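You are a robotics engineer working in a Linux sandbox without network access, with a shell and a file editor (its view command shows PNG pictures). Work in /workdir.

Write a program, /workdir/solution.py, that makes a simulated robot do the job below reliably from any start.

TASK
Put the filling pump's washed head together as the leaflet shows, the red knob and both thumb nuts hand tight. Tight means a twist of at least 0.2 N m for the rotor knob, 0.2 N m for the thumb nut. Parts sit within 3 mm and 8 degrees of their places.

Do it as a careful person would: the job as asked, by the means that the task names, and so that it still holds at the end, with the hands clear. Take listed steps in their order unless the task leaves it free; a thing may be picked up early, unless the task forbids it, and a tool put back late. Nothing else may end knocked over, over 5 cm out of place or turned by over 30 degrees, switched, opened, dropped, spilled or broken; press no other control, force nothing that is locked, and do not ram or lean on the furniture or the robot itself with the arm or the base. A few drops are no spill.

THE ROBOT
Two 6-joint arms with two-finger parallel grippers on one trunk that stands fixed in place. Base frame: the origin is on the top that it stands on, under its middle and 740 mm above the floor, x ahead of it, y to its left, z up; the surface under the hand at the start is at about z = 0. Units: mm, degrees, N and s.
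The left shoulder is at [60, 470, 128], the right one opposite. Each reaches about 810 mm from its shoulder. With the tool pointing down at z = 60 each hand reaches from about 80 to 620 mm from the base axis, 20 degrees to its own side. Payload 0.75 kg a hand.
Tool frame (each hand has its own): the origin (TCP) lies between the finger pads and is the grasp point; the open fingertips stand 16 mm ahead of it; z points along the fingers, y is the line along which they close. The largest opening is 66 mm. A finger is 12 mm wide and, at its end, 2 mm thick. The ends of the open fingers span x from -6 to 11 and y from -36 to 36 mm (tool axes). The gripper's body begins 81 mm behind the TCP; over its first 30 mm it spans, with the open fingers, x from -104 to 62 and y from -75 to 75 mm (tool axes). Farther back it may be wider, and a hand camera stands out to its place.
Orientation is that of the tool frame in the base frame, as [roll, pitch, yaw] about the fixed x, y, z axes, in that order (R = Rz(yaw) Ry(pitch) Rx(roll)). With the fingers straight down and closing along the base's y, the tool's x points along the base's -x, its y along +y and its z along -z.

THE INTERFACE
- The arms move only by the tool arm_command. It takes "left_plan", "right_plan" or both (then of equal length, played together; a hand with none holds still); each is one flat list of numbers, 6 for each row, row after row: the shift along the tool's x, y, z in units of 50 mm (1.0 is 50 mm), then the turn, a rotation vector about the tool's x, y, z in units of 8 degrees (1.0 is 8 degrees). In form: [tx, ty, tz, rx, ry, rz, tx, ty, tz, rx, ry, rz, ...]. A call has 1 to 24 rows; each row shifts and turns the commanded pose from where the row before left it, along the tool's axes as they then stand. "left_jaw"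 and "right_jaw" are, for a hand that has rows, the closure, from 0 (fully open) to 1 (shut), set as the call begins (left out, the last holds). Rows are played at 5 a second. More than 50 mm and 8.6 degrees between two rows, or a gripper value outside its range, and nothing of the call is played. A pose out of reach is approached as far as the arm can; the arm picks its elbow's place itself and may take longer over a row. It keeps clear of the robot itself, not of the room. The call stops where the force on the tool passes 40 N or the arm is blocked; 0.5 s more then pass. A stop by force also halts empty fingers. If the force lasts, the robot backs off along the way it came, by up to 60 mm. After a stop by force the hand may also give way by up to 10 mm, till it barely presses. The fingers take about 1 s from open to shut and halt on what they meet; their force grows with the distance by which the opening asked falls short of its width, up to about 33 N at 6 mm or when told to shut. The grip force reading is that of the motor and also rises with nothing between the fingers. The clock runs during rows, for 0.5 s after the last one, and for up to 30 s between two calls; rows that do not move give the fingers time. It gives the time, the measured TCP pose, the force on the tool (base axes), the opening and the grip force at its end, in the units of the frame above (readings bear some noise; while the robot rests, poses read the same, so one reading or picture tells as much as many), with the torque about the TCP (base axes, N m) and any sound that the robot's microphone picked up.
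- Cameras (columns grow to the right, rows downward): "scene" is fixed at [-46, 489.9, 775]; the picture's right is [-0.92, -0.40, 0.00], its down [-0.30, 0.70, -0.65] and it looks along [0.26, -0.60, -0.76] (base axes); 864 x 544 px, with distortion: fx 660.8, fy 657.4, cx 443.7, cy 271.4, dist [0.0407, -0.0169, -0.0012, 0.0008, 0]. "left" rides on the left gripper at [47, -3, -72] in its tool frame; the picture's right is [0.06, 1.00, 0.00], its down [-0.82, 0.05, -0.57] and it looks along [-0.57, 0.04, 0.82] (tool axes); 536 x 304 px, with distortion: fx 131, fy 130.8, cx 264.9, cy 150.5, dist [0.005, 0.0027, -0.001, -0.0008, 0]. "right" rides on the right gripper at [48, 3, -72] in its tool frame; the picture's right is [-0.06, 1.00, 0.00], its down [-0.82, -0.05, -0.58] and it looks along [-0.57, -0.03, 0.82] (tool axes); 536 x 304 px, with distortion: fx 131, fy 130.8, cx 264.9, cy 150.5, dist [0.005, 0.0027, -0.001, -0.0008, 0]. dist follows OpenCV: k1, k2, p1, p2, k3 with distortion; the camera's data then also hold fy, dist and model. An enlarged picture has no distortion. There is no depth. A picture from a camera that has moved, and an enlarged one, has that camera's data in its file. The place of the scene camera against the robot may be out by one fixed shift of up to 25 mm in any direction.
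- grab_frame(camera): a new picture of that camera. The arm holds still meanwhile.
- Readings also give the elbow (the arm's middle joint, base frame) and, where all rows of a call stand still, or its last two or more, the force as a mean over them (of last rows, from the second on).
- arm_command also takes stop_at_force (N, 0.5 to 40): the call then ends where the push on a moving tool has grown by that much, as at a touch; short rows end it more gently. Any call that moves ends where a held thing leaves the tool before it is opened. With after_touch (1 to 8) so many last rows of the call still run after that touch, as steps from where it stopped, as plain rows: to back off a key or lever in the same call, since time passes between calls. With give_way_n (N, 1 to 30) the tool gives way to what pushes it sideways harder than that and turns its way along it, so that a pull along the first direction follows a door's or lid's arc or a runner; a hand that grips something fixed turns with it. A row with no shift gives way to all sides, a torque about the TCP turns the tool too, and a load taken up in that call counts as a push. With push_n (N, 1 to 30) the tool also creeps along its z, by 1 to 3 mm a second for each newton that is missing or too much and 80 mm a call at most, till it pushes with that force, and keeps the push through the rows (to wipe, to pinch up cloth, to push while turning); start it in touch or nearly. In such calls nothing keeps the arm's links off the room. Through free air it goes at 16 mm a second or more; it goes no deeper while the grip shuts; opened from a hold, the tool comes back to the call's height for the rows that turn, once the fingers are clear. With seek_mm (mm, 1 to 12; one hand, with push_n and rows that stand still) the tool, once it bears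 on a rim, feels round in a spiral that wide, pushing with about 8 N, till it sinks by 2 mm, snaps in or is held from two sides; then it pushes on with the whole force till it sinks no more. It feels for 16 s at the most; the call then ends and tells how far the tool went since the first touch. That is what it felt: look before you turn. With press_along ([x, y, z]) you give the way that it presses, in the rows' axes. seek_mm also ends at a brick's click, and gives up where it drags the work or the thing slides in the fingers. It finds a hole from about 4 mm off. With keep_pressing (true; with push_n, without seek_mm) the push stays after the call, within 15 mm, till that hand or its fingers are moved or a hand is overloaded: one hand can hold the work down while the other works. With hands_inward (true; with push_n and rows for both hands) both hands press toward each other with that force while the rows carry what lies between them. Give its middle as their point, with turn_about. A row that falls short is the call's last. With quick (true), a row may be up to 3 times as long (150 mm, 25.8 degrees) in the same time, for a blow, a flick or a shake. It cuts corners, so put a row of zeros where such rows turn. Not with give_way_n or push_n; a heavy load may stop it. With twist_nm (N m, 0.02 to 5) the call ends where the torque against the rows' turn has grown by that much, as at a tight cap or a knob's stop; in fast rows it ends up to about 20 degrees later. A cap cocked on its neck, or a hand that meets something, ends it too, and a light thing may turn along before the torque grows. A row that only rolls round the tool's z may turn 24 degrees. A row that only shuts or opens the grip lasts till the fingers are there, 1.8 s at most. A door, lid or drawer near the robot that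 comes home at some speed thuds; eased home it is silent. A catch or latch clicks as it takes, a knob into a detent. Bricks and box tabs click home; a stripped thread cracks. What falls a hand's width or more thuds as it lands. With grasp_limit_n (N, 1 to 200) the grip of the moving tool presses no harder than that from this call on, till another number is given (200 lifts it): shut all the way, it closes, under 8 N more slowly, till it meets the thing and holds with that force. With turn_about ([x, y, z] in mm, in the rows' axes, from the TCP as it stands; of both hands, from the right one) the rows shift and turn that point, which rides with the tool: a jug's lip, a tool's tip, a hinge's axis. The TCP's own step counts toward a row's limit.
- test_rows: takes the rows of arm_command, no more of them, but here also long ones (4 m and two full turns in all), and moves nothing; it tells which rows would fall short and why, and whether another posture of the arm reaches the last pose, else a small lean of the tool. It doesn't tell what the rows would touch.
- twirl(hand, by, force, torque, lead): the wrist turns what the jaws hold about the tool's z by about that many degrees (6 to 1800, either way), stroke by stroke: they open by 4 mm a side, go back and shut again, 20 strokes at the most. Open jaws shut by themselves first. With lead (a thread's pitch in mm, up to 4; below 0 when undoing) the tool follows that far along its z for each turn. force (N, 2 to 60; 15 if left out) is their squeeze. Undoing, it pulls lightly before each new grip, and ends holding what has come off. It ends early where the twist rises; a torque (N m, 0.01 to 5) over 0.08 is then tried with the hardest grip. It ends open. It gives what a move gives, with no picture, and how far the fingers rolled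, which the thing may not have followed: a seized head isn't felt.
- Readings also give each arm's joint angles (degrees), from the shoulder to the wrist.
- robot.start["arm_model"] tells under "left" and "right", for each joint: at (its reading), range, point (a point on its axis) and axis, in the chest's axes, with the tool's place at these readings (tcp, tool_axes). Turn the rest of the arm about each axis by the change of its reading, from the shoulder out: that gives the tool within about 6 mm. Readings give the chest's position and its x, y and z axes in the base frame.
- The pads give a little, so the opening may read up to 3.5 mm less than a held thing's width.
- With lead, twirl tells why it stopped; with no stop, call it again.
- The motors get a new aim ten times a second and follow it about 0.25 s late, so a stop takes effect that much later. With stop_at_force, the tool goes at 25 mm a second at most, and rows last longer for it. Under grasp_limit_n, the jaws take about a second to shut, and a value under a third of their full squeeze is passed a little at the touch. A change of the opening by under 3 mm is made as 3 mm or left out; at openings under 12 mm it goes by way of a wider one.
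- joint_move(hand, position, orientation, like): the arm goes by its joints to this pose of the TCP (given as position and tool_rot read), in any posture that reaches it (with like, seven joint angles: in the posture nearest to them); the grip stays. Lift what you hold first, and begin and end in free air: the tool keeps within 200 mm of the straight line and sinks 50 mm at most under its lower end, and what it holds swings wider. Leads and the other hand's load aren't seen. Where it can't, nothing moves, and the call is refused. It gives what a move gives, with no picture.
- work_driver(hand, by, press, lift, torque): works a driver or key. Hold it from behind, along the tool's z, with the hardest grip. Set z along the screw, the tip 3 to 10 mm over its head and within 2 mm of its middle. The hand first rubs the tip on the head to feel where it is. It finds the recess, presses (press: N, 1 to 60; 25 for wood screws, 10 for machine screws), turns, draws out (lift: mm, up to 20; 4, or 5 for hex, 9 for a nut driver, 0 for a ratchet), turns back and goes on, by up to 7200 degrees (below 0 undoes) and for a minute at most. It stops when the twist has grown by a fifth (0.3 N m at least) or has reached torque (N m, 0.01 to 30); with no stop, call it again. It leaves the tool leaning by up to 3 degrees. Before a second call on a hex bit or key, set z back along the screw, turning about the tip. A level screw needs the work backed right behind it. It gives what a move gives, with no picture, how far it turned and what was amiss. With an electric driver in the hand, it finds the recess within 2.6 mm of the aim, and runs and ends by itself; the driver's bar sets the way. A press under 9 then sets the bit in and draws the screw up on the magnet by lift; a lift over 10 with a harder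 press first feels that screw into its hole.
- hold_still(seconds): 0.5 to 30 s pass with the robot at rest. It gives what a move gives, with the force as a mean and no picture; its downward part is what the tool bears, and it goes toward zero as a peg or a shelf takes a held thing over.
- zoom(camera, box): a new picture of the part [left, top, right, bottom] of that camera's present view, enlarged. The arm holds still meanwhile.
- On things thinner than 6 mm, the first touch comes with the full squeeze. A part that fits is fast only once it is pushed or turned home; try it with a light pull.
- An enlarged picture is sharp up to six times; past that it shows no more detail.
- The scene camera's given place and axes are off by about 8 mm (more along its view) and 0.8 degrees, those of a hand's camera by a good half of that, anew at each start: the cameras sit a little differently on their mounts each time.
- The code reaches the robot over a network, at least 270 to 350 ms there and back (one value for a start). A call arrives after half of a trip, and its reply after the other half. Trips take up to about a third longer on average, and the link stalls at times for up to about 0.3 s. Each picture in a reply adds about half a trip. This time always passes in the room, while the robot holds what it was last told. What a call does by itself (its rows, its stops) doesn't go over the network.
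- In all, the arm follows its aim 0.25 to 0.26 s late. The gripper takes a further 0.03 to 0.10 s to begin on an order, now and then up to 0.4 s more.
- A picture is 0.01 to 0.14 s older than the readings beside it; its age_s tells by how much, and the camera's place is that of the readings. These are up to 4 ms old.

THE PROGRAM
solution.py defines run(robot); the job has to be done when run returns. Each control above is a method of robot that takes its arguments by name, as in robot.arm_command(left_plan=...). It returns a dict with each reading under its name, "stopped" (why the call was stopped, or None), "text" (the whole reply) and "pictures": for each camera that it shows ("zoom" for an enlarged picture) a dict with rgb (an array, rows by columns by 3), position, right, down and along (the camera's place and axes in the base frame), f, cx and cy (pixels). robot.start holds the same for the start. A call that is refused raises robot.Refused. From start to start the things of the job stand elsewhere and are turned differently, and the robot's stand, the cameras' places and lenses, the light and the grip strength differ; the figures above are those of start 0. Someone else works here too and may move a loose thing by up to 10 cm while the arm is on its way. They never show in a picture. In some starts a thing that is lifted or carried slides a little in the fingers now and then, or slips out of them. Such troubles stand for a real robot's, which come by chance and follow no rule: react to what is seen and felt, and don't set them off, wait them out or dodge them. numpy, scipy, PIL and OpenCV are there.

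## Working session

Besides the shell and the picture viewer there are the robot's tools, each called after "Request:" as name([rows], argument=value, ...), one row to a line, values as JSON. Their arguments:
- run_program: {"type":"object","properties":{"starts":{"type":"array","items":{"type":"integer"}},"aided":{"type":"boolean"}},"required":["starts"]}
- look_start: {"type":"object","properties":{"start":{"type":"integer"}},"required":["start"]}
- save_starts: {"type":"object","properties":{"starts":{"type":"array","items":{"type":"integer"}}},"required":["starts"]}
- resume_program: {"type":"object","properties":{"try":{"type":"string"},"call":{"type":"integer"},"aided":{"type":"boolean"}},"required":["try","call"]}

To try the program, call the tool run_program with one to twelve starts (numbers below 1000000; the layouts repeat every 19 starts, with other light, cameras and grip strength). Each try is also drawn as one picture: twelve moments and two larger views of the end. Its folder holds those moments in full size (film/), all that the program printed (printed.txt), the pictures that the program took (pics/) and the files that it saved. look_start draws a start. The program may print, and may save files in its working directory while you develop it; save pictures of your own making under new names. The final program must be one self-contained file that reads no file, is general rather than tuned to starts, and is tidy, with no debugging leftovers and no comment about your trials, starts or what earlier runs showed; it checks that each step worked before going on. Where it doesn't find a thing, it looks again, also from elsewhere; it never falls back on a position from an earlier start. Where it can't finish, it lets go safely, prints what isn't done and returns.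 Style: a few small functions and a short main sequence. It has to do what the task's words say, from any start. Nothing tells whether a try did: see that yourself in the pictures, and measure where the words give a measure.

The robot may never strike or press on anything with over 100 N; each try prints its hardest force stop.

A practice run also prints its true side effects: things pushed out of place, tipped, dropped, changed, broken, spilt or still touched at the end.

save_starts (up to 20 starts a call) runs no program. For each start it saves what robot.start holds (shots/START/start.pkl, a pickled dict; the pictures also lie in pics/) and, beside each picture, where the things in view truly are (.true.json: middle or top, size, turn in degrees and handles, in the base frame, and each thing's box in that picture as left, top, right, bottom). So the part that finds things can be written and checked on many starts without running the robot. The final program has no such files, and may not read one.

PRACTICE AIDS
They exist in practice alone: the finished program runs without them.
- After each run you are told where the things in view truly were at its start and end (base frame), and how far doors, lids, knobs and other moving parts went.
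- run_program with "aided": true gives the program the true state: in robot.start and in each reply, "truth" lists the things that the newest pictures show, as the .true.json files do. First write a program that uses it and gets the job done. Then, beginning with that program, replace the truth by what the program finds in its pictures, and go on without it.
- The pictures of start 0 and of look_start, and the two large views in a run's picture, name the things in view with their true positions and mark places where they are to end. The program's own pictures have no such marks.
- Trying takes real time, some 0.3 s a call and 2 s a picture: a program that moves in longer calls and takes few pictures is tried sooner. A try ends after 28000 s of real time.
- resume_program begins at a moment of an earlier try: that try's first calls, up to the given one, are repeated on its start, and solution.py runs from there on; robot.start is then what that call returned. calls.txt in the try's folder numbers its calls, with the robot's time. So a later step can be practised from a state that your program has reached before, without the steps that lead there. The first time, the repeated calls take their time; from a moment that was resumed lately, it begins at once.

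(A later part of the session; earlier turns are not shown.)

```bash
cd /workdir/dev; cat p2_arm.py p3_parts.py
```

```text
# ---------------------------------------------------------------- the arms

UPPER_ARM, FOREARM, HAND = 305.9, 300.0, 199.7
JOINT_RANGE = np.array([[-170, -88, 14, -150, 18, -168], [170, 80, 164, 150, 123, 168]])
LAG = np.array([0.12, 0.65, 0.4, 0.2, 0.22, 0.15])  # how far a joint's command has to lead before it follows
TRAVEL_HEIGHT = 200


def forward(shoulder, q):
    """The tool's pose at these angles of waist, shoulder, elbow, forearm roll, wrist pitch and wrist roll."""
    T = pose(shoulder, UP * q[0]) @ about("y", q[1]) @ pose(UP * UPPER_ARM, (0, q[2], 0))
    return T @ pose(UP * FOREARM, UP * q[3]) @ about("y", q[4]) @ about("z", q[5]) @ pose(UP * HAND)


def joints(shoulder, T, least_bend=0):
    """The joint angles for a pose of the tool; where it is out of reach, the elbow keeps the least bend."""
    x, y, z = T[:3, 3] - HAND * T[:3, 2] - shoulder
    cosine = (x * x + y * y + z * z - UPPER_ARM ** 2 - FOREARM ** 2) / (2 * UPPER_ARM * FOREARM)
    elbow = np.arccos(min(cosine, np.cos(np.radians(least_bend))))
    lift = np.arctan2(np.hypot(x, y), z) - np.arctan2(FOREARM * np.sin(elbow), UPPER_ARM + FOREARM * np.cos(elbow))
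    q = np.degrees([np.arctan2(y, x), lift, elbow])
    W = (about("z", q[0]) @ about("y", q[1] + q[2])).T @ T
    return np.r_[q, np.degrees([np.arctan2(W[1, 2], W[0, 2]), np.arccos(W[2, 2]), np.arctan2(W[2, 1], -W[2, 0])])]


def lifted(T):
    return moved(T, UP * max(TRAVEL_HEIGHT - T[2, 3], 0))


class Arm:
    """One arm with its hand and camera. Its poses are true ones: the joints' zero errors are taken out."""

    def __init__(self, robot, side):
        self.robot, self.side, self.sign = robot, side, 1 if side == "left" else -1
        self.shoulder = np.array([60, 470 * self.sign, 128])
        self.note(robot.start)
        self.zero_error, self.aim, self.lag = np.zeros(6), self.reading, np.array([-LAG, LAG])
        self.lens = robot.start["pictures"][side]
        given = inv(self.tool) @ camera_of(self.lens)
        self.given_mount = moved(given, np.array([47.5, -2.7 * self.sign, -71]) - given[:3, 3])
        self.camera_bias = self.lens["position"] - (self.tool @ self.given_mount)[:3, 3]
        self.mount = self.given_mount

    def note(self, reply):
        T = pose(reply[self.side + "_position"])
        T[:3, :3] = Rotation.from_euler("xyz", reply[self.side + "_tool_rot"], degrees=True).as_matrix()
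        self.reading, self.gap = joints(self.shoulder, T), reply[self.side + "_finger_gap"]
        self.reply = reply

    @property
    def tool(self):
        return forward(self.shoulder, self.reading + self.zero_error)

    @property
    def twist(self):
        """The torque with which the wrist turns what it holds clockwise."""
        return -forward(self.shoulder, self.reading)[:3, 2] @ self.reply[self.side + "_torque"]

    @property
    def bears(self):
        """Whether the hand presses down on something."""
        return self.reply[self.side + "_contact_force"][2] > 12

    def command(self, rows, gap=None, **options):
        if gap is not None:
            options[self.side + "_jaw"] = float(np.clip(1 - gap / 66, 0, 1))
        for i in range(0, len(rows), 24):
            self.note(self.robot.arm_command(**{self.side + "_plan": np.ravel(rows[i:i + 24]).tolist()}, **options))
            why = self.reply["stopped"] or "out of reach" in self.reply["text"] and f"the {self.side} arm fell short"
            if why:
                self.relax()
                if np.any(rows):
                    raise Trouble(why)

    def relax(self):
        """Command the pose that holds the hand where it is, so that the commanded pose is known again."""
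        self.aim = self.reading + self.lag.mean(0) - self.sag(self.reading)
        T = forward(self.shoulder, self.aim)
        angles = Rotation.from_matrix(T[:3, :3]).as_euler("xyz", degrees=True)
        with suppress(self.robot.Refused):
            self.note(self.robot.joint_move(hand=self.side, position=T[:3, 3].tolist(), orientation=angles.tolist(),
                                            like=self.reply[self.side + "_joint angles"]))

    def sag(self, q):
        """How far the arm's weight takes the joints past their command."""
        reach = UPPER_ARM * np.sin(np.radians(q[1])) + FOREARM * np.sin(np.radians(q[1] + q[2]))
        return np.array([0, (reach - 200) / 320, 0.5, 0, 0, 0])

    def rows(self, aims):
        """The rows that lead from the first of these joint angles through the others."""
        path = [forward(self.shoulder, q) for q in aims]
        return np.array([np.r_[S[:3, 3] / 50, turn_of(S) / 8] for S in inv(path[:-1]) @ path[1:]])

    def goal(self, T, on_the_way=False):
        """The joints' readings at a pose."""
        return np.clip(joints(self.shoulder, T, JOINT_RANGE[0, 2] + 10 * on_the_way), *JOINT_RANGE) - self.zero_error

    def passes(self, *poses):
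        """Whether the arm could go through these poses without meeting the robot's body."""
        way = np.array([self.aim] + [self.goal(T, T is not poses[-1]) for T in poses])
        s = np.r_[0, np.cumsum(norm(np.diff(way, axis=0) * [3, 3, 3, 1, 1, 1], axis=1) + 1)]
        at = np.union1d(s, np.linspace(0, s[-1], 25 - len(poses)))
        rows = self.rows(np.transpose([np.interp(at, s, angles) for angles in way.T]))
        return "body" not in self.robot.test_rows(**{self.side + "_plan": rows.ravel().tolist()})["text"]

    def route(self, *poses):
        """A way up and across from which the arm can go down through these poses, or None."""
        ends = [lifted(self.tool), lifted(poses[0])]
        detour = [moved(T, (230, 230 * self.sign, TRAVEL_HEIGHT + HAND) - carry(T, -HAND * UP)) for T in ends]
        return next((way for way in (ends, [ends[0], *detour, ends[1]]) if self.passes(*way, *poses)), None)

    def reaches(self, T):
        """Whether the robot's body leaves room for the hand at, round and over a pose."""
        wrist = carry(T, -HAND * UP)
        if min(norm((wrist - stand)[:2]) for stand in (self.shoulder, UP)) > 230:
            return True
        return all(self.route(T, *spread(T, (-7, 7), heights)) for heights in ((-6,), (20, 45)))

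    def move(self, *poses, step=45, gap=None):
        """Go through these poses by the joints, step mm to a row, with each joint led by its lag."""
        q, rows = self.reading, []
        for T in poses:
            goal = self.goal(T, T is not poses[-1])
            way = np.clip((goal - q) / 0.12, -1, 1)
            lead = self.lag.mean(0) + way * np.diff(self.lag, axis=0)[0] / 2
            length = norm((T - forward(self.shoulder, q + self.zero_error))[:3, 3])
            for count in range(int(length / (step + 8)) + 1, 200):
                aims = [a + lead - self.sag(a) for a in np.linspace(q, goal, count + 1)[1:]]
                steps = self.rows([self.aim, *aims])
                if norm(steps[:, :3], axis=1).max() < 0.98 and norm(steps[:, 3:], axis=1).max() < 1.05:
                    break
            rows += list(steps)
            q, self.aim = goal, aims[-1]
        self.command(rows, gap)
        if step < 10:
            learnt = self.lag + np.array([1 - way, 1 + way]) * np.clip(goal - self.reading, -LAG, LAG) / 4
            self.lag = np.clip(learnt, [-2 * LAG, -0.3 * LAG], [0.3 * LAG, 2 * LAG])

    def settle(self, T, across, along, tries):
        """Go to a pose close by, and again until the hand has really got there."""
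        for _ in range(tries):
            miss = (self.tool - T)[:3, 3]
            if norm(miss[:2]) < across and abs(miss[2]) < along and norm(turn_of(inv(T) @ self.tool)) < 0.8:
                break
            self.move(T, step=6)

    def travel(self, T, gap=None):
        """Go up, across and down to a pose, the last stretch slowly."""
        if not close(self.tool, T):
            way = self.route(T) or [lifted(self.tool), lifted(T)]
            self.move(*way, moved(T, UP * np.clip(TRAVEL_HEIGHT - T[2, 3], 0, 12)), gap=gap)
            if T[2, 3] >= TRAVEL_HEIGHT:
                return
        self.move(T, step=6, gap=gap)

    def rise(self, by):
        self.move(moved(self.tool, UP * 12), moved(self.tool, UP * by), step=10)

    def park(self):
        spot = pose((300, 400 * self.sign, TRAVEL_HEIGHT)) @ DOWN
        if not close(self.tool, spot):
            self.travel(spot)

    def grip(self, gap, force=200):
        self.command(np.zeros((2, 6)), gap, grasp_limit_n=force)

    def roll(self, to, step=22, **options):
        """Turn the wrist alone to that angle. Tells whether it got there without being stopped."""
        angle = to - self.aim[5]
        count, self.aim = int(abs(angle) / step) + 1, np.r_[self.aim[:5], to]
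        with suppress(Trouble):
            self.command([[0, 0, 0, 0, 0, angle / count / 8]] * count, **options)
            return True
        return False

    def look(self, points, margin=10):
        """An enlarged picture that takes in these points, with the fingers blanked out."""
        p = carry(inv(self.tool @ self.mount), points)
        depth = np.maximum(p[:, 2:], 20)
        uv = self.lens["f"] * p[:, :2] / depth + [self.lens["cx"], self.lens["cy"]]
        size, pad = np.array(self.lens["rgb"].shape[1::-1]), self.lens["f"] * margin / depth
        low, high = np.clip([(uv - pad).min(0), (uv + pad).max(0)], 0, size)
        half = size / 2 * np.clip(((high - low) / size).max(), 1 / 6, 0.6)
        centre = np.clip((low + high) / 2, half, size - half)
        corners = np.r_[centre - half, centre + half].round().astype(int).tolist()
        picture = self.robot.zoom(camera=self.side, box=corners)["pictures"]["zoom"]
        self.reading = joints(self.shoulder, moved(camera_of(picture), -self.camera_bias) @ inv(self.given_mount))
        view = View(picture, self.tool @ self.mount)
        if self.mount is not self.given_mount:
            for outline in Fingers(self.gap).outlines:
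                view.blank(carry(self.tool, outline))
        return view

    def find_fingers(self):
        """Find where the camera really sits on the hand."""
        for yaw in (30, -30, 60):
            view = self.look(carry(self.tool, [[5, 45, 16], [5, -45, 16], [-14, 0, -20]]), 12)
            guesses = spread(self.tool, (-12, -4, 4, 12), range(-18, 19, 3))
            X, score = match(view, Fingers(self.gap), guesses, 6, 1.0, slack=(20, 20, 0.3, 0.3), keep=10)[0]
            if score > 0.75:
                self.mount = inv(X) @ view.camera
                return
            self.move(pose((220, 260 * self.sign, 260), UP * yaw) @ DOWN)
        raise Trouble(f"the {self.side} camera doesn't show the fingers")


# ---------------------------------------------------------------- the things

@dataclass(eq=False)
class Kind:
    name: str
    model: Model
    tint: tuple         # logs of red and of blue over green, and of its least brightness over the picture's
    rests: list         # the turns in which it may lie about
    width: float        # between the fingers
    hold: tuple         # the point of it that is gripped
    depth: float        # how far the fingertips reach past that point
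    grips: tuple        # the turns of the hand about it in which it can be gripped
    fits: tuple         # the turns in which it fits
    entry: float        # height of its underside where it meets its guides
    seat: float         # and where it is home
    screwed: bool = False
    broad: bool = False  # in the hand, it hides the studs


@dataclass(eq=False)
class Thing:
    kind: Kind
    pose: np.ndarray
    score: float = 1.0

    @property
    def solid(self):
        return self.kind.model, self.pose

    @property
    def middle(self):
        return carry(self.pose, self.kind.model.middle)

    @property
    def points(self):
        return carry(self.pose, self.kind.model.points)

    @property
    def bottom(self):
        return self.points[:, 2].min()

    def overlaps(self, other):
        return norm(self.middle - other.middle) < 0.65 * max(self.kind.model.radius, other.kind.model.radius) + 6


def rests(yaws, tilts=(0,)):
    return [about("z", yaw) @ about("x", tilt) for tilt in tilts for yaw in yaws]


PINS = [(18.5, 0), (0, 18.5), (-18.5, 0), (0, -18.5)]
STUDS = [(50, 6), (-50, 6)]
DECK = 62.5  # height of the pump's top; the pump's frame lies under its shaft, with y to its back
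ANY, QUARTERS = tuple(range(0, 360, 15)), (0, 90, 180, 270)
FRONT, BEHIND = 90, 270  # grips on a tab, by the side that the camera is on; from behind it sees little of the pump
TEAL, RED, ORANGE = (-0.72, 0, -2), (0.75, -0.08, -2), (0.2, -0.33, -1)
WHITE, STEEL, BLACK = (0.04, -0.07, 0), (0.02, -0.04, -0.5), (0, 0, -3)

BODY = Model([(0, DECK - 1, box(84, 79, 5))], 6)
POSTS = Model([(DECK, 64.1, disc(13.6)), (64.1, 97.3, box(5.7, 5.7)), (97.3, 115.4, disc(3.95, bevel=1))]
              + [(DECK, 124, disc(4, x, y, 1)) for x, y in STUDS])
PUMP = Group([(BODY, pose()), (Model(POSTS.solids, 3), pose())])
BOARD = Model([(0, 6, box(105, 95, 8))] + [(6, 16, disc(3, -60, y)) for y in (-67.5, -22.5, 22.5, 67.5)], 5)
PAGE = Model([(0, 304, box(0.5, 210))], 6)  # the leaflet's front, which leans back by 30 degrees
LEAFLET = Model([(-20, 310, box(50, 222, x=38))], 60)

ROTOR = Kind(
    "rotor", Model([(0, 11.5, disc(27), box(6.5, 6.5))] + [(11.5, 39, disc(3, x, y, 1.2)) for x, y in PINS]),
    TEAL, rests(ANY[:6]), 54, (0, 0, 6), 3, ANY, QUARTERS, 115.4, 64.1)
ROLLER = Kind(
    "roller", Model([(0, 19.8, disc(8.5), disc(3.4, bevel=1))], 1),
    WHITE, rests([0]) + rests(ANY[:12], [90]), 17, (0, 0, 10), 4, ANY, ANY, 103.1, 75.6)
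DISC = Kind(
    "disc", Model([(0, 8.9, disc(27), disc(4.4), *[disc(3.4, x, y) for x, y in PINS])]),
    TEAL, rests(ANY[:6]), 54, (0, 0, 5), 3, ANY, QUARTERS, 115.4, 97.3)
KNOB = Kind(
    "knob", Model([(0, 4.1, disc(7.8), disc(4.3)), (4.1, 20, disc(13), disc(4.3))], 1),
    RED, rests([0], [0, 180]) + rests(ANY, [90]), 26, (0, 0, 11), 5, ANY, ANY, 115.4, 106.2, screwed=True)
TRACK = Kind(
    "track", Model([(0, 45.5, box(62, 28, 6, y=18), disc(30.5), *[disc(4.6, x, y) for x, y in STUDS]),
                    (12, 44.6, box(10.5, 10.9, 1, y=56.8))], 2),
    BLACK, rests(range(0, 360, 8)), 21, (0, 61.5, 33), 7, (FRONT, BEHIND), (0,), 124, DECK, broad=True)
COVER = Kind(
    "cover", Model([(0, 4.5, box(62, 41, 8.3, y=5), disc(16.5), *[disc(4.7, x, y) for x, y in STUDS]),
                    (4.5, 24, box(17.5, 6.6, 1.5, y=33))], 2),
    ORANGE, rests(range(0, 360, 8)), 35, (0, 33, 14), 5, (FRONT, BEHIND), (0,), 124, 108, broad=True)
NUT = Kind(
    "thumb nut", Model([(0, 4.1, disc(7.8), disc(4.3)), (4.1, 14, disc(13), disc(4.3))], 1),
    STEEL, rests([0], [0, 180]) + rests(ANY[::3], [22, 44]) + rests(ANY, [90]),
    26, (0, 0, 9), 5.5, ANY, ANY, 124, 112.5, screwed=True)
SEQUENCE = [ROTOR, ROLLER, ROLLER, ROLLER, ROLLER, DISC, KNOB, TRACK, COVER, NUT, NUT]
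KINDS = [TRACK, COVER, DISC, ROTOR, KNOB, NUT, ROLLER]  # the easiest to tell come first
```

```bash
cd /workdir/dev; cat p4_find.py p5_search.py p6_plan.py; cat t14.py; cat build.sh; cat sub.py
```

```text
# ---------------------------------------------------------------- finding the pump

def overview(robot):
    height, width = robot.start["pictures"]["scene"]["rgb"].shape[:2]
    picture = robot.zoom(camera="scene", box=[0, 0, width, height])["pictures"]["zoom"]
    return View(picture, camera_of(picture))


def locate_leaflet(view):
    """The leaflet, if it is seen. The hands must keep off it, and its drawings look like parts."""
    guesses = [pose((x, y, 0), UP * yaw) @ about("y", 30)
               for x, y, yaw in product(range(360, 600, 60), range(-160, 161, 80), range(-12, 13, 3))]
    X, score = match(view, PAGE, guesses, 45, grain=3.0, slack=(15, 6, 1, 3), keep=8)[0]
    return [(LEAFLET, X)] * bool(score > 0.5)


def locate_pump(view):
    """Likely poses of the pump."""
    guesses = [pose((x, y, 0), UP * yaw) for x, y, yaw in product((160, 260, 360), (-100, 0, 100), range(0, 360, 6))]
    return match(view, PUMP, guesses, 60, grain=2.5, slack=(15, 15, 1.5, 1.5), keep=8)


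def heading(arm, point):
    x, y, _ = point - arm.shoulder
    return np.degrees(np.arctan2(y, x))


def viewpoint(arm, point, back, lean=0, side=0, roll=0):
    """A pose of the hand that looks at a point from back mm away, leaning toward the arm's own shoulder."""
    facing = pose(point, UP * (heading(arm, point) + side))
    return facing @ about("y", -lean) @ about("z", roll - side) @ DOWN @ pose(-UP * back)


def solve_zero_errors(arms, sightings, pump):
    """Set the arms' zero errors so that all sightings agree on one level pump. Gives the pump's pose."""
    def placed(x):
        return pose((x[0], x[1], 0), UP * x[2])

    def misfit(x):
        errors = dict(zip(arms, x[3:].reshape(-1, 6)))
        misses = [inv(placed(x)) @ forward(arm.shoulder, q + errors[arm]) @ seen for arm, q, seen in sightings]
        weighted = [np.r_[(carry(M, UP * 95) - UP * 95) / 0.4, turn_of(M) / 0.2] for M in misses]
        return np.r_[np.ravel(weighted), x[3:] / 2]

    start = np.r_[pump[:2, 3], np.degrees(np.arctan2(pump[1, 0], pump[0, 0])), *[arm.zero_error for arm in arms]]
    x = least_squares(misfit, start, loss="soft_l1").x
    for arm, error in zip(arms, x[3:].reshape(-1, 6)):
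        arm.zero_error = error
    return placed(x)


def sight_pump(arm, pump, rough):
    """The pump's pose as the hand's camera sees it, or None."""
    view = arm.look(carry(pump, POSTS.points), 35 if rough else 15)
    if rough:
        guesses = spread(pump, (-30, -10, 10, 30), (-10, 10), (-4, 4, 176, 184), carry(pump, (0, 3, 0)))
    else:
        guesses = spread(pump, (-7, 7), (-6, 0, 6), (-2, 2))
    X, score = match(view, POSTS, guesses, 12, grain=1.5, slack=(15, 15, 8, 8), keep=10)[0]
    return X if score > 0.55 else None


def calibrate(arms, pump):
    """Look at the pump from several sides with each arm. Gives its pose."""
    sightings = []
    for arm in arms:
        count = 0
        for stance in [(110, 25, 0, 0), (90, 28, 45, 80), (220, 45, 0, 0), (90, 28, -45, -80), (130, 35, 20, -40)]:
            arm.travel(viewpoint(arm, carry(pump, UP * 90), *stance))
            seen = sight_pump(arm, pump, rough=count == 0)
            if seen is not None:
                sightings.append((arm, arm.reading, inv(arm.tool) @ seen))
                pump, count = solve_zero_errors(arms, sightings, seen), count + 1
            if count == 4:
                break
        arm.park()
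        if count < 2:
            raise Trouble("the pump wasn't found")
    return pump


# ---------------------------------------------------------------- finding the parts

def tinted(view, kind):
    """Which pixels have the colour of that kind of part."""
    green = view.tone[..., 1]
    hue = view.tone[..., [0, 2]] - green[..., None]
    return (norm(hue - kind.tint[:2], axis=2) < 0.22) & (green > np.median(green) + kind.tint[2])


def share_tinted(view, mask, thing):
    """How much of a thing's picture has its colour."""
    patch = np.zeros(mask.shape, np.uint8)
    cv2.fillConvexPoly(patch, cv2.convexHull(np.int32(view.pixel(thing.points))), 1)
    return mask[patch > 0].sum() / (patch.sum() + 1)


def all_round(view, thing):
    """A part's score, held down to what its worst direction bears out: a long straight edge is no part."""
    _, uv, n = view.contour(*thing.solid)
    if len(uv) < 15:
        return 0.0
    at, weight = view.peaks(uv, n, 4)
    agree = (weight * np.exp(-at ** 2)).max(1)
    return min(thing.score, eigvalsh(n.T * agree @ n, n.T @ n + 2.5 * np.eye(2))[0] + 0.08)


def search(view, kind, turns, spots, blockers):
    """The parts of a kind that rest in one of these turns near one of these spots."""
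    model, mask, found, reach = kind.model, tinted(view, kind), [], 40
    turns = [moved(T, -np.r_[carry(T, model.middle)[:2], carry(T, model.points)[:, 2].min()]) for T in turns]
    for spot in spots:
        (u, v), r = view.pixel(spot).astype(int), int(view.scale(spot) * (reach + model.radius))
        if not view.shows(spot)[0] or mask[max(v - r, 0):v + r, max(u - r, 0):u + r].sum() < 100:
            continue
        for X, score in match(view, model, [moved(T, spot) for T in turns], reach, 0.9, (), (5, 5, 15, 15), 12, 3):
            thing = Thing(kind, X, score)
            shown = len(view.in_sight(thing.points, blockers)) / len(model.points)
            if abs(thing.bottom - spot[2]) < 12 and shown > 0.65 and share_tinted(view, mask, thing) > 0.3:
                found.append(Thing(kind, X, all_round(view, thing) * (0.8 + 0.2 * shown)))
    return found


def refit(view, thing, blockers, reach, turns=()):
    """A part as a picture shows it: within reach mm of its known place, leaning a little or in one of these turns."""
    model, axis = thing.kind.model, thing.pose[:3, 2]
    leans = [(0, 0, 0), swing(axis, UP * np.sign(axis[2]))] + [18 * T[:3, 0] for T in rests(QUARTERS)]
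    guesses = [moved(thing.pose, UP * z, lean, thing.middle) for z in (-4, 0, 4) for lean in leans]
    guesses += [moved(T, thing.middle - carry(T, model.middle)) for T in turns]
    return Thing(thing.kind, *match(view, model, guesses, reach, 0.6, blockers, (5, 5, 12, 12), keep=8)[0])


def inspect(arm, thing, blockers, reach):
    """A close look at a loose part. A round one may lie in any way; its hub is at the end that explains more edges."""
    view, kind = arm.look(thing.points, reach), thing.kind
    fits = [refit(view, thing, blockers, reach, kind.rests * (kind.fits is ANY))]
    if kind.screwed:
        flipped = fits[0].pose @ moved(pose(), turn=(180, 0, 0), pivot=kind.hold)
        fits.append(refit(view, Thing(kind, flipped), blockers, 4))
    seen = max(fits, key=lambda fit: (fit.score - 0.27) * len(view.contour(*fit.solid, blockers)[0]))
    return replace(seen, score=max(all_round(view, fit) for fit in fits))


def sift(found, known, wanted, least):
    """The known things, and the best of the new finds that don't stand in them or in one another."""
    things = list(known)
    for kind in KINDS:
        finds = sorted((t for t in found if t.kind is kind and t.score > least), key=lambda t: -t.score)
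        for thing in finds:
            if sum(t.kind is kind for t in things) < wanted.count(kind) and not any(map(thing.overlaps, things)):
                things.append(thing)
    return things


# ---------------------------------------------------------------- choosing a grasp

FINGER = np.array([[-81, -33, 25, 8, 42], [-50, -25, 21, 6, 42], [-35, -20, 18, 5, 25], [16, -1.4, 8.5, 0, 1.6]])
HOUSING = np.array([p for x, y, z in [((-35, 30), (-75, 75), (-125, -81)), ((-104, -35), (-23, 23), (-140, -81)),
                                      ((30, 64), (-12, 12), (-95, -66))]
                    for p in product(np.linspace(*x, 4), np.linspace(*y, 5), z)])
STANDS = Model([(0, 500, disc(50))]
               + [(0, height, disc(r, 60, y)) for height, r in ((20, 108), (140, 75)) for y in (470, -470)], 50)
SPARE = 10  # how much wider than a part the fingers open
HOVER = 12  # how far over its guides a part is lined up
WORST = 150  # the cost from which a plan isn't tried


@lru_cache
def hand_points(gap):
    """Points all over the hand and where its fingertips close, and the room that each should have."""
    points = [HOUSING]
    for z in (16, 12, 8, 3, -3, -10, -18, -26, -35, -43, -50, -65, -81):
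        x0, x1, y0, y1 = (np.interp(z, FINGER[:, 0], c) for c in FINGER.T[1:])
        points += [list(product(np.linspace(x0, x1, 4), (side * (y0 + gap / 2), side * (y1 + gap / 2)), [z]))
                   for side in (1, -1)]
    points = np.vstack(points)
    closing = list(product(np.linspace(-3, 10, 5), (gap / 2 - 3.5, 3.5 - gap / 2), (15, 10)))
    return np.vstack([points, closing]), np.r_[2.5 + 0.08 * (16 - points[:, 2]), np.ones(len(closing))]


def crowding(points, room, obstacles):
    """A cost for points that come too near the table or other things."""
    gaps = [points[:, 2] + 0.5]
    for model, X in obstacles:
        if norm(points - carry(X, model.middle), axis=1).min() < model.radius + 10:
            gaps.append(model.distance(carry(inv(X), points)) + (0.5 if model is BOARD else 0))
    return sum(max((room - gap).max(), 0) ** 2 for gap in gaps)


def above(T, height):
    """A pose of the hand from which it can come down to T with the fingers passing on both sides of a part."""
    way = UP - T[:3, 1] * T[2, 1]
    return moved(T, height * way / norm(way))


def awkwardness(arm, T, rise, gap, obstacles):
    """A cost for having the hand at T, with this opening, and lifting it by rise mm."""
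    cost = (tilt_of(T @ DOWN) / 30) ** 2
    wrist = carry(T, -HAND * UP)
    if T[2, 2] > -0.3 or (wrist[0] < 65 and wrist[1] * arm.sign < 90):
        return np.inf
    for P in (T, moved(T, UP * rise)):
        q = joints(arm.shoulder, P)
        spare = np.minimum(q - JOINT_RANGE[0], JOINT_RANGE[1] - q)
        if spare.min() < 0:
            return np.inf
        cost += np.maximum(1 - spare / [10, 10, 26, 30, 10, 25], 0) ** 2 @ [3, 3, 7, 3, 3, 3] + (q[3] / 90) ** 2
    points, room = hand_points(gap)
    return cost + crowding(carry(T, points), room, obstacles)


@dataclass
class Grasp:
    tool: np.ndarray    # the tool's pose in the part's frame
    lean: float         # the angle between the fingers and the part's axis
    cost: float


def grasps(kind):
    """The ways to grip a part; one that lies on its head is gripped less deeply."""
    pad = pose((0 if kind.screwed else -3, 0, kind.depth - 16))
    leans = (0, 10, 20, 30) + tuple(range(40, 151, 10)) * (kind.fits is ANY)
    return [Grasp(pose(kind.hold - UP * 3 * (abs(lean) > 125), UP * yaw) @ about("y", lean) @ DOWN @ pad, abs(lean),
                  8 * (kind.broad and yaw == BEHIND))
            for yaw in kind.grips for lean in sorted({*leans, *np.negative(leans)})]


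def alike(thing):
    """The poses that a part's present one can't be told from; a round part gets a level y axis."""
    kind, X = thing.kind, thing.pose
    if kind.fits is not ANY or not 8 < tilt_of(X) < 172:
        return [X]
    X = X @ about("z", np.degrees(np.arctan2(X[2, 1], X[2, 0])))
    flipped = moved(X, turn=X[:3, 1] * 180, pivot=thing.middle)
    return [X, flipped] if kind is ROLLER and tilt_of(X) > 60 else [X]


@dataclass
class Plan:
    cost: float
    arm: Arm = None
    start: np.ndarray = None
    grasp: Grasp = None
    goal: np.ndarray = None
    final: bool = False

    @property
    def tool(self):
        return self.start @ self.grasp.tool


def best_plan(arms, thing, obstacles, bias, goals, rise, lean_cost):
    """The best way to take a part to one of the goals (each a cost and a pose), which it meets from rise mm above."""
    picks = [Plan(awkwardness(arm, X @ grasp.tool, 25, thing.kind.width + SPARE, obstacles + [thing.solid])
                  + grasp.cost + lean_cost(grasp.lean) + bias(arm, X @ grasp.tool), arm, X, grasp)
             for arm, X, grasp in product(arms, alike(thing), grasps(thing.kind)) if lean_cost(grasp.lean) < np.inf]
    best, known = Plan(WORST), {}
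    for pick in sorted(picks, key=lambda p: p.cost):
        plans = []
        for cost, goal in goals:
            if pick.cost + cost < best.cost:
                T = goal @ pick.grasp.tool
                key = (pick.arm, *np.round(T.ravel(), 2))
                if key not in known:
                    known[key] = awkwardness(pick.arm, T, rise, thing.kind.width + 6, obstacles)
                plans.append(replace(pick, cost=pick.cost + cost + known[key], goal=goal))
        plans = sorted((plan for plan in plans if plan.cost < best.cost), key=lambda p: p.cost)[:3]
        if plans and pick.arm.reaches(pick.tool):
            best = next((plan for plan in plans if plan.arm.reaches(plan.goal @ plan.grasp.tool)), best)
    return best


import sys
from t11 import *
import glob,main,time
from main import *
def old(arm, thing, obstacles):
    spots = np.array([(x, y, 3) for x in range(110, 400, 25) for y in range(-40, 320, 25)])
    room = np.min([model.distance(carry(inv(X), spots)) + 30 * (model is BOARD) for model, X in obstacles], 0)
    lying = pose(UP * thing.kind.width / 2) @ about("y", -90) @ pose(-thing.kind.model.middle)
    return [(20 - room[i] / 10, pose(spots[i] * [1, 1, 0], UP * (heading(arm, spots[i]) + yaw)) @ lying)
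            for i in np.argsort(-room)[:4] for yaw in (-30, 0, 30)]
CL = [(x, y, 6) for x in (-20, 25, 70) for y in (-65, -20, 20, 65)] + [(x, 125, 0) for x in (0, 50)] + [(x, y, 0) for x in (-135, 135) for y in (-100, -50, 0)]
def new(arm, thing, obstacles):
    spots = np.vstack([carry(X, CL) for model, X in obstacles if model is BOARD])
    room = np.min([model.distance(carry(inv(X), spots + 3 * UP)) for model, X in obstacles if model is not BOARD], 0)
    costs = 10 + (np.maximum(70 - room, 0) / 13) ** 2 + np.maximum(330 - norm((spots - arm.shoulder)[:, :2], axis=1), 0) / 8
    lying = pose(UP * thing.kind.width / 2) @ about("y", -90) @ pose(-thing.kind.model.middle)
    return [(cost + abs(yaw) / 30, pose(spot, UP * (heading(arm, spot) + yaw)) @ lying)
            for cost, spot, r in zip(costs, spots, room) if r > 22 for yaw in (-60, -30, 0, 30, 60)]
SH=Model([(0,80,box(100,110,60)),(80,144,box(55,60,50))],20)
def trial(cell,t,rule):
    t0=time.time()
    main.clearings=rule; cell.failed=[]; keep=list(cell.loose); cell.loose=keep+[t]; out=[]; near=999
    shirt=pose(cell.board[0][1][:3,3]+[262,232,0])
    try:
        for k in range(4):
            pl=choose(cell,t); out.append(f'{pl.arm.side[0]}{pl.grasp.lean}:{pl.cost:.0f}'+('F' if pl.final else str(pl.goal[:3,3].round().astype(int))))
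            if k==0 and (pl.final or pl.goal[2,3]>40): cell.loose=keep; return None
            for T in ([pl.tool] if k else [])+[pl.goal@pl.grasp.tool]:
                near=min(near,SH.distance(carry(inv(shirt)@T,hand_points(30)[0])).min())
            if pl.final or pl.goal[2,3]>40: break
            t=Thing(t.kind,pl.goal); cell.loose=keep+[t]
    except Trouble as e: out.append('X')
    cell.loose=keep
    return ' '.join(out)+f' near {near:.0f} {time.time()-t0:.0f}s'
rng=np.random.default_rng(int(sys.argv[1]))
for d in sorted(glob.glob('/workdir/runs/037_start*')+glob.glob('/workdir/runs/028_start*'))[int(sys.argv[1])::2]:
    for ck,kind in ((2,ROLLER),(9,NUT)):
        cell=cell_of(f'{d}/ck_{ck}.pkl'); b=cell.board[0][1][:3,3]
        for k in range(8):
            if kind is NUT: p=b+[rng.uniform(-30,70),rng.uniform(-80,80),6]; X=about('x',180)
            else: p=b+[rng.choice([-120,120]),rng.uniform(-100,100),0]; X=about('z',rng.uniform(0,180))@about('x',90)
            t=Thing(kind,X); t.pose=moved(X,np.r_[p[:2]-t.middle[:2],p[2]-t.bottom])
            if any(norm(o.middle-t.middle)<45 for o in cell.loose): continue
            a=trial(cell,Thing(kind,t.pose),old)
            if a: print(d[-10:],kind.name[-3:],p[:2].round(),'|',a,'||',trial(cell,Thing(kind,t.pose),new),flush=True); break
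#!/bin/bash
# build.sh [experiment files]: solution.py = parts + hook + experiment ; build.sh final: parts only
cd /workdir/dev
cat p[0-9]_*.py > main.py
if [ "$1" = final ]; then cp main.py ../solution.py; else cat main.py hook.py "$@" > ../solution.py; fi
python3 -c "import ast;ast.parse(open('/workdir/solution.py').read())" && python3 -c "import main"
def sub(f,*pairs):
    f='/workdir/dev/'+f; s=open(f).read()
    for a,b in pairs:
        assert a in s,(f,a); s=s.replace(a,b)
    open(f,'w').write(s)
```

```bash
cd /workdir/dev; cat hook.py; cat sum.sh; cat t11.py | head -40; ls ../runs | tail -30 | tr '\n' ' '
```

```text
# ================= development hook =================
import re, pickle as _pk, time as _tm, os as _os
np.set_printoptions(suppress=True, linewidth=220, precision=1)
_LOG = open('log.txt', 'w', buffering=1)
_S = dict(n=0, view=None, img=None, t=0, truth=None, call=0)
_STD = {'t', 'truth', 'chest position', 'chest axes'} | {f'{s}_{k}' for s in ('left', 'right') for k in ('position', 'tool_rot', 'contact_force', 'torque', 'finger_gap', 'grip_force', 'joint angles', 'elbow', 'mean_force')}
def log(*a): print(*a, file=_LOG)
def _flush():
    if _S['img'] is not None: cv2.imwrite(f"v{_S['n']:03}.jpg", _S['img'], [1, 88])
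class _Proxy:
    def __init__(s, r): s._r = r; s.start = r.start; s.Refused = r.Refused; _S['truth'] = r.start.get('truth')
    def __getattr__(s, name):
        f = getattr(s._r, name)
        def call(**k):
            r = f(**k); _S['call'] += 1
            if r.get('truth'): _S['truth'] = r['truth']
            _S['t'] = r.get('t', _S['t'])
            if name == 'test_rows':
                if 'every row' not in r['text']: log(f"  #{_S['call']} test", re.sub(r'row [\d, ]+ ', '', r['text'])[:110])
            elif name != 'zoom':
                side = k.get('hand') or ('left' if 'left_plan' in k else 'right')
                kk = {a.replace('_plan', '').replace('left', 'L').replace('right', 'R'): (len(b) // 6 if a.endswith('plan') else b) for a, b in k.items() if a != 'press_along'}
                extra = [l for l in r['text'].split('\n') if l.split(':')[0] not in _STD and 'joints allow' not in l and '_mean force' not in l]
                log(f"  #{_S['call']} {_S['t']} {name[:5].replace('arm_c', '')}", *[f'{a}={round(b,2) if isinstance(b,float) else b}' for a, b in kk.items()], '|', r.get(side + '_position'), 'F', r.get(side + '_contact_force'), 'M', r.get(side + '_torque'), 'g', r.get(side + '_finger_gap'), r.get(side + '_grip_force'), 'STOP' if r.get('stopped') else '', ' / '.join(extra)[:400])
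            return r
        return call
_View_init = View.__init__
def _vi(s, picture, camera):
    _View_init(s, picture, camera); _flush(); _S['n'] += 1; s.n = _S['n']; _S['view'] = s
    _S['img'] = np.ascontiguousarray(s.rgb[:, :, ::-1]); cv2.putText(_S['img'], str(s.n), (3, 14), 0, .5, (0, 0, 255), 1)
    s.picture = picture
View.__init__ = _vi
_look = Arm.look
def _lk(s, *a, **k):
    v = _look(s, *a, **k)
    _pk.dump(dict(picture={k: (cv2.imencode('.png', x)[1] if k == 'rgb' else x) for k, x in v.picture.items()}, camera=v.camera, tool=s.tool, gap=s.gap, side=s.side, reading=s.reading, mount=s.mount, truth=_S['truth']), open(f'v{v.n:03}.pkl', 'wb'))
    return v
Arm.look = _lk
_depth = [0]
def _name(m):
    for k, v in globals().items():
        if v is m or (isinstance(v, Kind) and v.model is m): return k
    return type(m).__name__
def _shown(view, model, X, sc, bl):
    _S['pts'] = len(view.contour(model, X, bl)[1])
    if view is _S['view']:
        for u in view.contour(model, X, bl)[1]: cv2.circle(_S['img'], tuple((u * 16).astype(int).tolist()), 10, (0, 255, 255) if sc > .5 else (255, 0, 255), -1, cv2.LINE_AA, 4)
        _flush()
    log(f"    v{view.n} {_name(model)} {sc:.2f} n{_S['pts']} at {carry(X, model.middle)} tilt {tilt_of(X):.1f} yaw {np.degrees(np.arctan2(X[1,0],X[0,0])):.1f}")
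_match, _refine = match, refine
def match(view, model, guesses, reach, grain=0.7, blockers=(), *a, **k):
    _depth[0] += 1; out = _match(view, model, guesses, reach, grain, blockers, *a, **k); _depth[0] -= 1
    if not _depth[0]: _shown(view, model, *out[0], blockers)
    return out
def refine(view, model, X, blockers=(), *a, **k):
    out = _refine(view, model, X, blockers, *a, **k)
    if not _depth[0]: _shown(view, model, *out, blockers)
    return out
_search = search
def search(view, *a):
    _depth[0] += 1; out = _search(view, *a); _depth[0] -= 1
    return out
def ck(cell, name):
    st = dict(pump=cell.pump, board=[X for _, X in cell.board], leaflet=[X for _, X in cell.leaflet], loose=[(t.kind.name, t.pose) for t in cell.loose], fitted=[(t.kind.name, t.pose) for t in cell.fitted],
              arms=[{k: v for k, v in a.__dict__.items() if k not in ('robot', 'reply')} for a in cell.arms], call=_S['call'])
    _pk.dump(st, open(f'ck_{name}.pkl', 'wb')); log('CHECKPOINT', name, 'call', _S['call'], 't', _S['t'])
def restore(robot, f):
    st = _pk.load(open(f, 'rb')); K = {k.name: k for k in KINDS}; cell = Cell.__new__(Cell); cell.robot = robot; cell.arms = []; cell.last_seen = {}; cell.chosen = pose(); cell.failed = []; _S['call'] = st['call']
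    for d in st['arms']:
        a = Arm.__new__(Arm); a.__dict__.update(d); a.robot = robot; cell.arms.append(a)
        if a.side + '_position' in robot.start: a.note(robot.start)
    cell.pump = st['pump']; cell.leaflet = [(LEAFLET, X) for X in st.get('leaflet', [])]; cell.board = [(BOARD, X) for X in st['board']]
    cell.loose = [Thing(K[n], X) for n, X in st['loose']]; cell.fitted = [Thing(K[n], X) for n, X in st['fitted']]
    return cell
def show(tag, T): log('   ', tag, T[:3, 3], 'turn', turn_of(T))
def tr(name): return [(t['centre'], t['tilt'], t['yaw']) for t in _S['truth'] or [] if name.split()[-1] in t['name'].split()[-1]]
def _wrapf(owner, name, before=None, after=None):
    d = owner if isinstance(owner, dict) else None
    f = d[name] if d else getattr(owner, name)
    def g(*a, **k):
        if before: before(*a, **k)
        r = f(*a, **k)
        if after: after(r, *a, **k)
        return r
    if d: d[name] = g
    else: setattr(owner, name, g)
_G = globals()
def _off(f): return inv(f.cell.pump @ f.spot) @ f.load.pose
_wrapf(_G, 'fit', lambda cell, kind: (ck(cell, len(cell.fitted)), log('=====', kind.name, _S['t'])), lambda r, c, k: log('  FITTED', k.name, _S['t']))
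_wrapf(_G, 'choose', None, lambda p, cell, th, *a: log('  plan', p.arm.side, 'BEHIND' * bool(p.grasp.cost), p.grasp.lean, round(p.cost, 1), 'final' if p.final else p.goal[:3, 3]))
_wrapf(Load, 'pick', lambda l: log('  pick', l.thing.middle, round(tilt_of(l.thing.pose)), 'truth', min(tr(l.kind.name), key=lambda t: norm(t[0] - l.thing.middle), default=None)))
_wrapf(Load, 'look', None, lambda r, l, *a: log('    held', carry(l.plan.grasp.tool @ l.held, l.kind.hold) - l.kind.hold, turn_of(l.plan.grasp.tool @ l.held), l.arm.gap))
_wrapf(Load, 'give_up', lambda l: log('  GIVE UP', l.arm.gap))
_wrapf(Cell, 'survey', None, lambda r, c: [log('  found', t.kind.name, t.middle, round(t.score, 2), round(tilt_of(t.pose))) for t in c.loose])
_wrapf(Cell, 'follow_pump', lambda c, *a, **k: _S.update(old=c.pump), lambda r, c, arm, *a, **k: log('    pump', arm.side, (inv(_S['old']) @ c.pump)[:3, 3], round(turn_of(inv(_S['old']) @ c.pump)[2], 1), 'z', round(c.pump[2, 3], 1)))
_wrapf(_G, 'check', None, lambda r, c, k, *a: log('  CHECK', k.name, r and ((inv(c.pump @ c.spot(k)) @ r.pose)[:3, 3], round(r.score, 2), round(tilt_of(r.pose), 1))))
_wrapf(Fitting, 'line_up', None, lambda r, f: show('lined', _off(f)))
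_wrapf(Fitting, 'lower', None, lambda r, f, *a: show(f'lowered {r}', _off(f)))
_wrapf(Fitting, 'seek', None, lambda r, f, *a: show('SOUGHT', _off(f)))
_wrapf(_G, 'regrip', None, lambda r, arm, th: log('  regrip', arm.side, 'left', round(th.pose[2, 3] - th.kind.seat, 1), 'off', (arm.tool - over(arm, th))[:3, 3], min(tr(th.kind.name), key=lambda t: norm(t[0] - th.middle), default=None), 'elbow', round(arm.reading[2])))
_wrapf(_G, 'tighten', None, lambda r, arm: log('  TWIST', r, 'at', round(arm.reading[5])))
_wrapf(Arm, 'roll', None, lambda r, arm, *a, **k: log('    tw', round(arm.twist, 2), r))
_wrapf(_G, 'inspect', None, lambda r, arm, th, bl, reach: th.score < 1 and log('    INSP', th.kind.name, th.middle, round(th.score, 2), round(tilt_of(th.pose)), '->', r.middle, round(r.score, 2), round(tilt_of(r.pose))))
def _ti(s, *a): Exception.__init__(s, *a); 'torque grew' in a[0] or 'sank' in a[0] or log('  TROUBLE', *a)
Trouble.__init__ = _ti
_run = globals().get('run')
def run(robot):
    t = _tm.time()
    try: (globals().get('experiment') or _run)(_Proxy(robot))
    except Exception as e:
        import traceback; log(traceback.format_exc()); print('CRASH', repr(e))
    finally: _flush(); log('real', round(_tm.time() - t), 'cpu', round(_tm.process_time()))
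def _mv(r, s, *poses, **k):
    if k.get('step', 45) <= 6 and norm((s.tool - poses[-1])[:3, 3]) > 7: log('    BIGMISS', s.side, (s.tool - poses[-1])[:3, 3])
    if k.get('step', 45) <= 6 and _S.get('joints'):
        g = joints(s.shoulder, poses[-1]) - s.zero_error
        with np.printoptions(precision=2): log('       miss', s.reading - g, 'lead', s.aim - s.reading + s.sag(s.reading), 'lag', s.lag[0, :5], s.lag[1, :5], 'xyz', np.round((s.tool - poses[-1])[:3, 3], 1))
_wrapf(Arm, 'move', None, _mv)
#!/bin/bash
# sum.sh RUN : one-glance summary of each start of a run
for d in /workdir/runs/$1_start*; do echo "--- $(basename $d)"; grep -E 'TROUBLE|FITTED|SOUGHT|TWIST|GIVE|Error|^real' $d/log.txt | sed -E 's/ +/ /g; s/FITTED (thumb )?//; s/SOUGHT.*/SOUGHT/; s/TWIST ([0-9.]{1,4})[0-9]* at.*/T\1/' | cut -c1-110 | tr '\n' ';'; echo; done
from off import *
class R:
    def test_rows(s,**k): return {'text':''}
K={k.name:k for k in KINDS}
def cell_of(f):
    st=pickle.load(open(f,'rb')); cell=Cell.__new__(Cell); cell.arms=[]; cell.last_seen={}; cell.chosen=pose(); cell.failed=[]
    for d in st['arms']:
        a=Arm.__new__(Arm); a.__dict__.update(d); a.robot=R(); cell.arms.append(a)
    cell.pump=st['pump']; cell.leaflet=[(LEAFLET,X) for X in st.get('leaflet',[])]; cell.board=[(BOARD,X) for X in st['board']]
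    cell.loose=[Thing(K[n],X) for n,X in st['loose']]; cell.fitted=[Thing(K[n],X) for n,X in st['fitted']]
    return cell
if __name__=='__main__':
  cell=cell_of('/workdir/runs/029_start10/ck_nut2.pkl'); print(cell.pump[:2,3])
  for kind in (NUT,KNOB):
    for p in [(149,125,0),(149,125,-4),(250,200,6),(330,120,6),(200,230,6),(250,-200,6),(150,-200,0),(130,-50,0),(330,-10,62.5),(220,0,62.5)]:
      for tilt in (180,90):
        X=about('x',tilt); t=Thing(kind,X); t.pose=moved(X,np.r_[np.array(p[:2])-t.middle[:2],p[2]-t.bottom]); cell.loose=[t]
        try: pl=choose(cell,t); print(kind.name,p,tilt,pl.arm.side,pl.grasp.lean,round(pl.cost,1),pl.final,pl.goal[:3,3],round(tilt_of(pl.goal)))
        except Trouble as e: print(kind.name,p,tilt,e)
031_start13 032_start10 033_start10 034_start6 035_start1 036_start1 037_start71 037_start72 037_start73 037_start74 037_start75 037_start76 037_start77 037_start78 037_start79 037_start80 037_start81 037_start82 038_start83 038_start84 038_start85 038_start86 038_start87 038_start88 038_start89 038_start90 038_start91 038_start92 038_start93 038_start94 
```

```bash
cd /workdir/runs; grep -h -i "set_down" 037_start*/log.txt 028_start*/log.txt | cut -c1-200 | head -30
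```

```text
(no output)
```

```bash
cd /workdir/runs; grep -H "  plan" 037_start*/log.txt 028_start*/log.txt | grep -v final | awk '{print}' | sed 's#/log.txt##' | cut -c1-120 | uniq | awk -F'[][]' '{split($2,a," "); if (a[3]<40) print}' | head; echo; grep -h -A3 "lowered" 037_start*/log.txt >/dev/null; for f in 037_start*/log.txt; do awk '/===== (knob|thumb)/{p=1} /===== (track|rotor|roller|disc|cover)/{p=0} p&&/lowered|SOUGHT|CHECK|TROUBLE/{printf "%s; ", $0} END{print ""}' $f | sed -E 's/ +/ /g; s/turn \[[^]]*\]//g; s/array//g' | cut -c1-520; done
```

```text
037_start75:  plan left  100 13.3 [370.  310.3  13. ]
037_start75:  plan left  100 12.3 [370.  310.3  13. ]
037_start81:  plan left  90 29.0 [390.5 301.8   8.5]
037_start81:  plan left  90 24.7 [390.5 301.8   8.5]
028_start56:  plan left  100 13.5 [370.  310.3  13. ]
028_start56:  plan left  100 12.4 [370.  310.3  13. ]
028_start67:  plan left  100 21.9 [116.   77.1   8.5]

 lowered True [0.2 0.2 6.5] ; CHECK knob (([-0.7, 0. , 6.5]), np.float64(0.71), np.float64(0.6)); CHECKPOINT 7 call 521 t 738.2; lowered True [-0.3 -0.2 8.1] ; CHECK thumb nut (([-0.1, -0.1, 7.3]), np.float64(0.59), np.float64(2.1)); CHECKPOINT 10 call 727 t 1068.7; lowered True [0.8 0.2 7.7] ; CHECK thumb nut (([ 0. , -0.2, 7.7]), np.float64(0.7), np.float64(2.4)); 
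 lowered True [ 0.9 -0.1 6.5] ; CHECK knob (([-0.9, -0.4, 6.7]), np.float64(0.75), np.float64(0.2)); CHECKPOINT 7 call 568 t 718.1; lowered True [-0.1 -0.1 7.3] ; CHECK thumb nut (([ 0.6, -0.1, 7. ]), np.float64(0.61), np.float64(0.9)); CHECKPOINT 10 call 794 t 1004.7; lowered True [-0.5 0.9 8.5] ; CHECK thumb nut None; TROUBLE the thumb nut doesn't sit in its place; CHECK thumb nut None; lowered True [ 0.7 -0.1 8.1] ; CHECK thumb nut (([ 0.2, -0.5, 7.9]), np.float64(0.59), np.float64(1.1)); 
 lowered True [ 0.2 -0.2 6.5] ; CHECK knob (([0.8, 0.2, 6.8]), np.float64(0.76), np.float64(0.3)); CHECKPOINT 7 call 501 t 693.8; lowered True [ 0.9 -0.6 8.2] ; CHECK thumb nut (([-0.1, -0.4, 7. ]), np.float64(0.63), np.float64(2.2)); CHECKPOINT 10 call 800 t 1096.5; lowered True [-0.1 0.5 7.5] ; CHECK thumb nut (([-0.7, -0.6, 7.6]), np.float64(0.62), np.float64(0.9)); 
 lowered True [0.5 0.3 6.1] ; CHECK knob (([-0.3, 0.3, 6.1]), np.float64(0.69), np.float64(0.6)); CHECKPOINT 7 call 498 t 723.0; lowered True [ 0.1 -0.1 8. ] ; CHECK thumb nut (([0.3, 0.1, 7.7]), np.float64(0.67), np.float64(2.2)); CHECKPOINT 10 call 693 t 1037.2; lowered True [-0.3 1.1 8.5] ; CHECK thumb nut (([-0.4, -1. , 7.2]), np.float64(0.72), np.float64(1.3)); 
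 lowered True [-0.5 0.4 6.2] ; CHECK knob (([-0.4, 0.3, 6. ]), np.float64(0.67), np.float64(1.7)); CHECKPOINT 7 call 519 t 684.1; lowered True [ 0.1 -0.4 7.2] ; CHECK thumb nut (([-0.4, 0.3, 7.2]), np.float64(0.67), np.float64(2.0)); CHECKPOINT 10 call 743 t 987.2; lowered True [0.3 0.3 7.8] ; CHECK thumb nut (([0.8, 0.1, 7. ]), np.float64(0.62), np.float64(1.8)); 
 lowered True [-0.2 -0.1 6.6] ; CHECK knob (([-0.3, -0.3, 6.7]), np.float64(0.79), np.float64(0.6)); CHECKPOINT 7 call 585 t 748.2; TROUBLE stopped in row 4 (left hand): the held thing left the tool; the commanded pose is now the measured one; CHECK thumb nut None; lowered True [-0.2 0.3 7.9] ; CHECK thumb nut (([-0.1, -0.3, 6.9]), np.float64(0.63), np.float64(1.6)); CHECKPOINT 10 call 838 t 1107.2; lowered True [ 0.5 -0.6 8.3] ; CHECK thumb nut (([-0.2, -1. , 7.3]), np.float64(0.64), np.float64(0.6)); 
 lowered True [0.6 0.3 5.9] ; CHECK knob (([-0.1, -0.7, 6.8]), np.float64(0.71), np.float64(0.4)); CHECKPOINT 7 call 606 t 741.4; lowered True [-0.2 -0.1 8. ] ; CHECK thumb nut (([ 0.2, -0.3, 7.3]), np.float64(0.65), np.float64(0.3)); CHECKPOINT 10 call 854 t 1107.1; lowered True [-0.8 -0.8 8. ] ; CHECK thumb nut (([-0.4, -0.9, 7.3]), np.float64(0.66), np.float64(0.6)); 
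 lowered True [-0.3 0.6 6.4] ; CHECK knob (([0.1, 0.2, 6.6]), np.float64(0.75), np.float64(0.1)); CHECKPOINT 7 call 524 t 743.4; lowered True [-1.3 0.2 6.5] ; CHECK thumb nut (([ 0.5, -0.6, 6.4]), np.float64(0.7), np.float64(2.8)); CHECKPOINT 10 call 753 t 1072.9; lowered True [0.1 0.1 7.7] ; CHECK thumb nut (([ 0.2, -0.1, 7.3]), np.float64(0.66), np.float64(2.3)); 
 lowered False [1. 1.4 7.4] ; SOUGHT [1. 0.7 7.1] ; lowered True [0.3 1.1 7.1] ; CHECK knob (([0.4, 0.9, 7. ]), np.float64(0.74), np.float64(0.4)); CHECKPOINT 7 call 453 t 624.7; lowered True [-0.1 -0.6 8.2] ; CHECK thumb nut (([-0.3, 0.1, 6.4]), np.float64(0.65), np.float64(0.8)); CHECKPOINT 10 call 653 t 916.8; lowered True [0.8 0.4 7.4] ; CHECK thumb nut (([0.7, 0.1, 6.5]), np.float64(0.62), np.float64(1.7)); 
 lowered True [1.3 0.2 7. ] ; CHECK knob (([-0.5, 0.9, 6.6]), np.float64(0.79), np.float64(0.5)); CHECKPOINT 7 call 542 t 754.1; lowered True [-1.2 0.2 9. ] ; CHECK thumb nut (([0.1, 0. , 6.4]), np.float64(0.69), np.float64(1.0)); CHECKPOINT 10 call 758 t 1079.2; lowered True [-0.2 0.4 8.3] ; CHECK thumb nut (([-0.2, -0.5, 7.9]), np.float64(0.61), np.float64(0.7)); 
 lowered True [0.9 0.1 6.6] ; CHECK knob (([0.5, 0.5, 6.3]), np.float64(0.74), np.float64(0.2)); CHECKPOINT 7 call 578 t 809.2; TROUBLE the thumb nut isn't where it was; CHECK thumb nut None; lowered True [ 0.4 -0. 6.2] ; CHECK thumb nut (([-0.1, -0.3, 6.1]), np.float64(0.61), np.float64(1.7)); CHECKPOINT 10 call 810 t 1141.9; lowered True [-0.2 -0.2 8. ] ; CHECK thumb nut (([-0.6, -0.6, 7.1]), np.float64(0.63), np.float64(1.8)); 
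 lowered True [-0.3 -0.3 6.2] ; CHECK knob (([ 0.1, -0.1, 6.7]), np.float64(0.66), np.float64(0.2)); CHECKPOINT 7 call 526 t 695.2; lowered True [-0.3 0.5 7.4] ; CHECK thumb nut (([-0.2, -0.4, 6.6]), np.float64(0.63), np.float64(1.7)); CHECKPOINT 10 call 739 t 1007.3; lowered True [0.3 0.3 8.1] ; CHECK thumb nut (([-0.4, 0.9, 7.4]), np.float64(0.65), np.float64(2.0)); 
```

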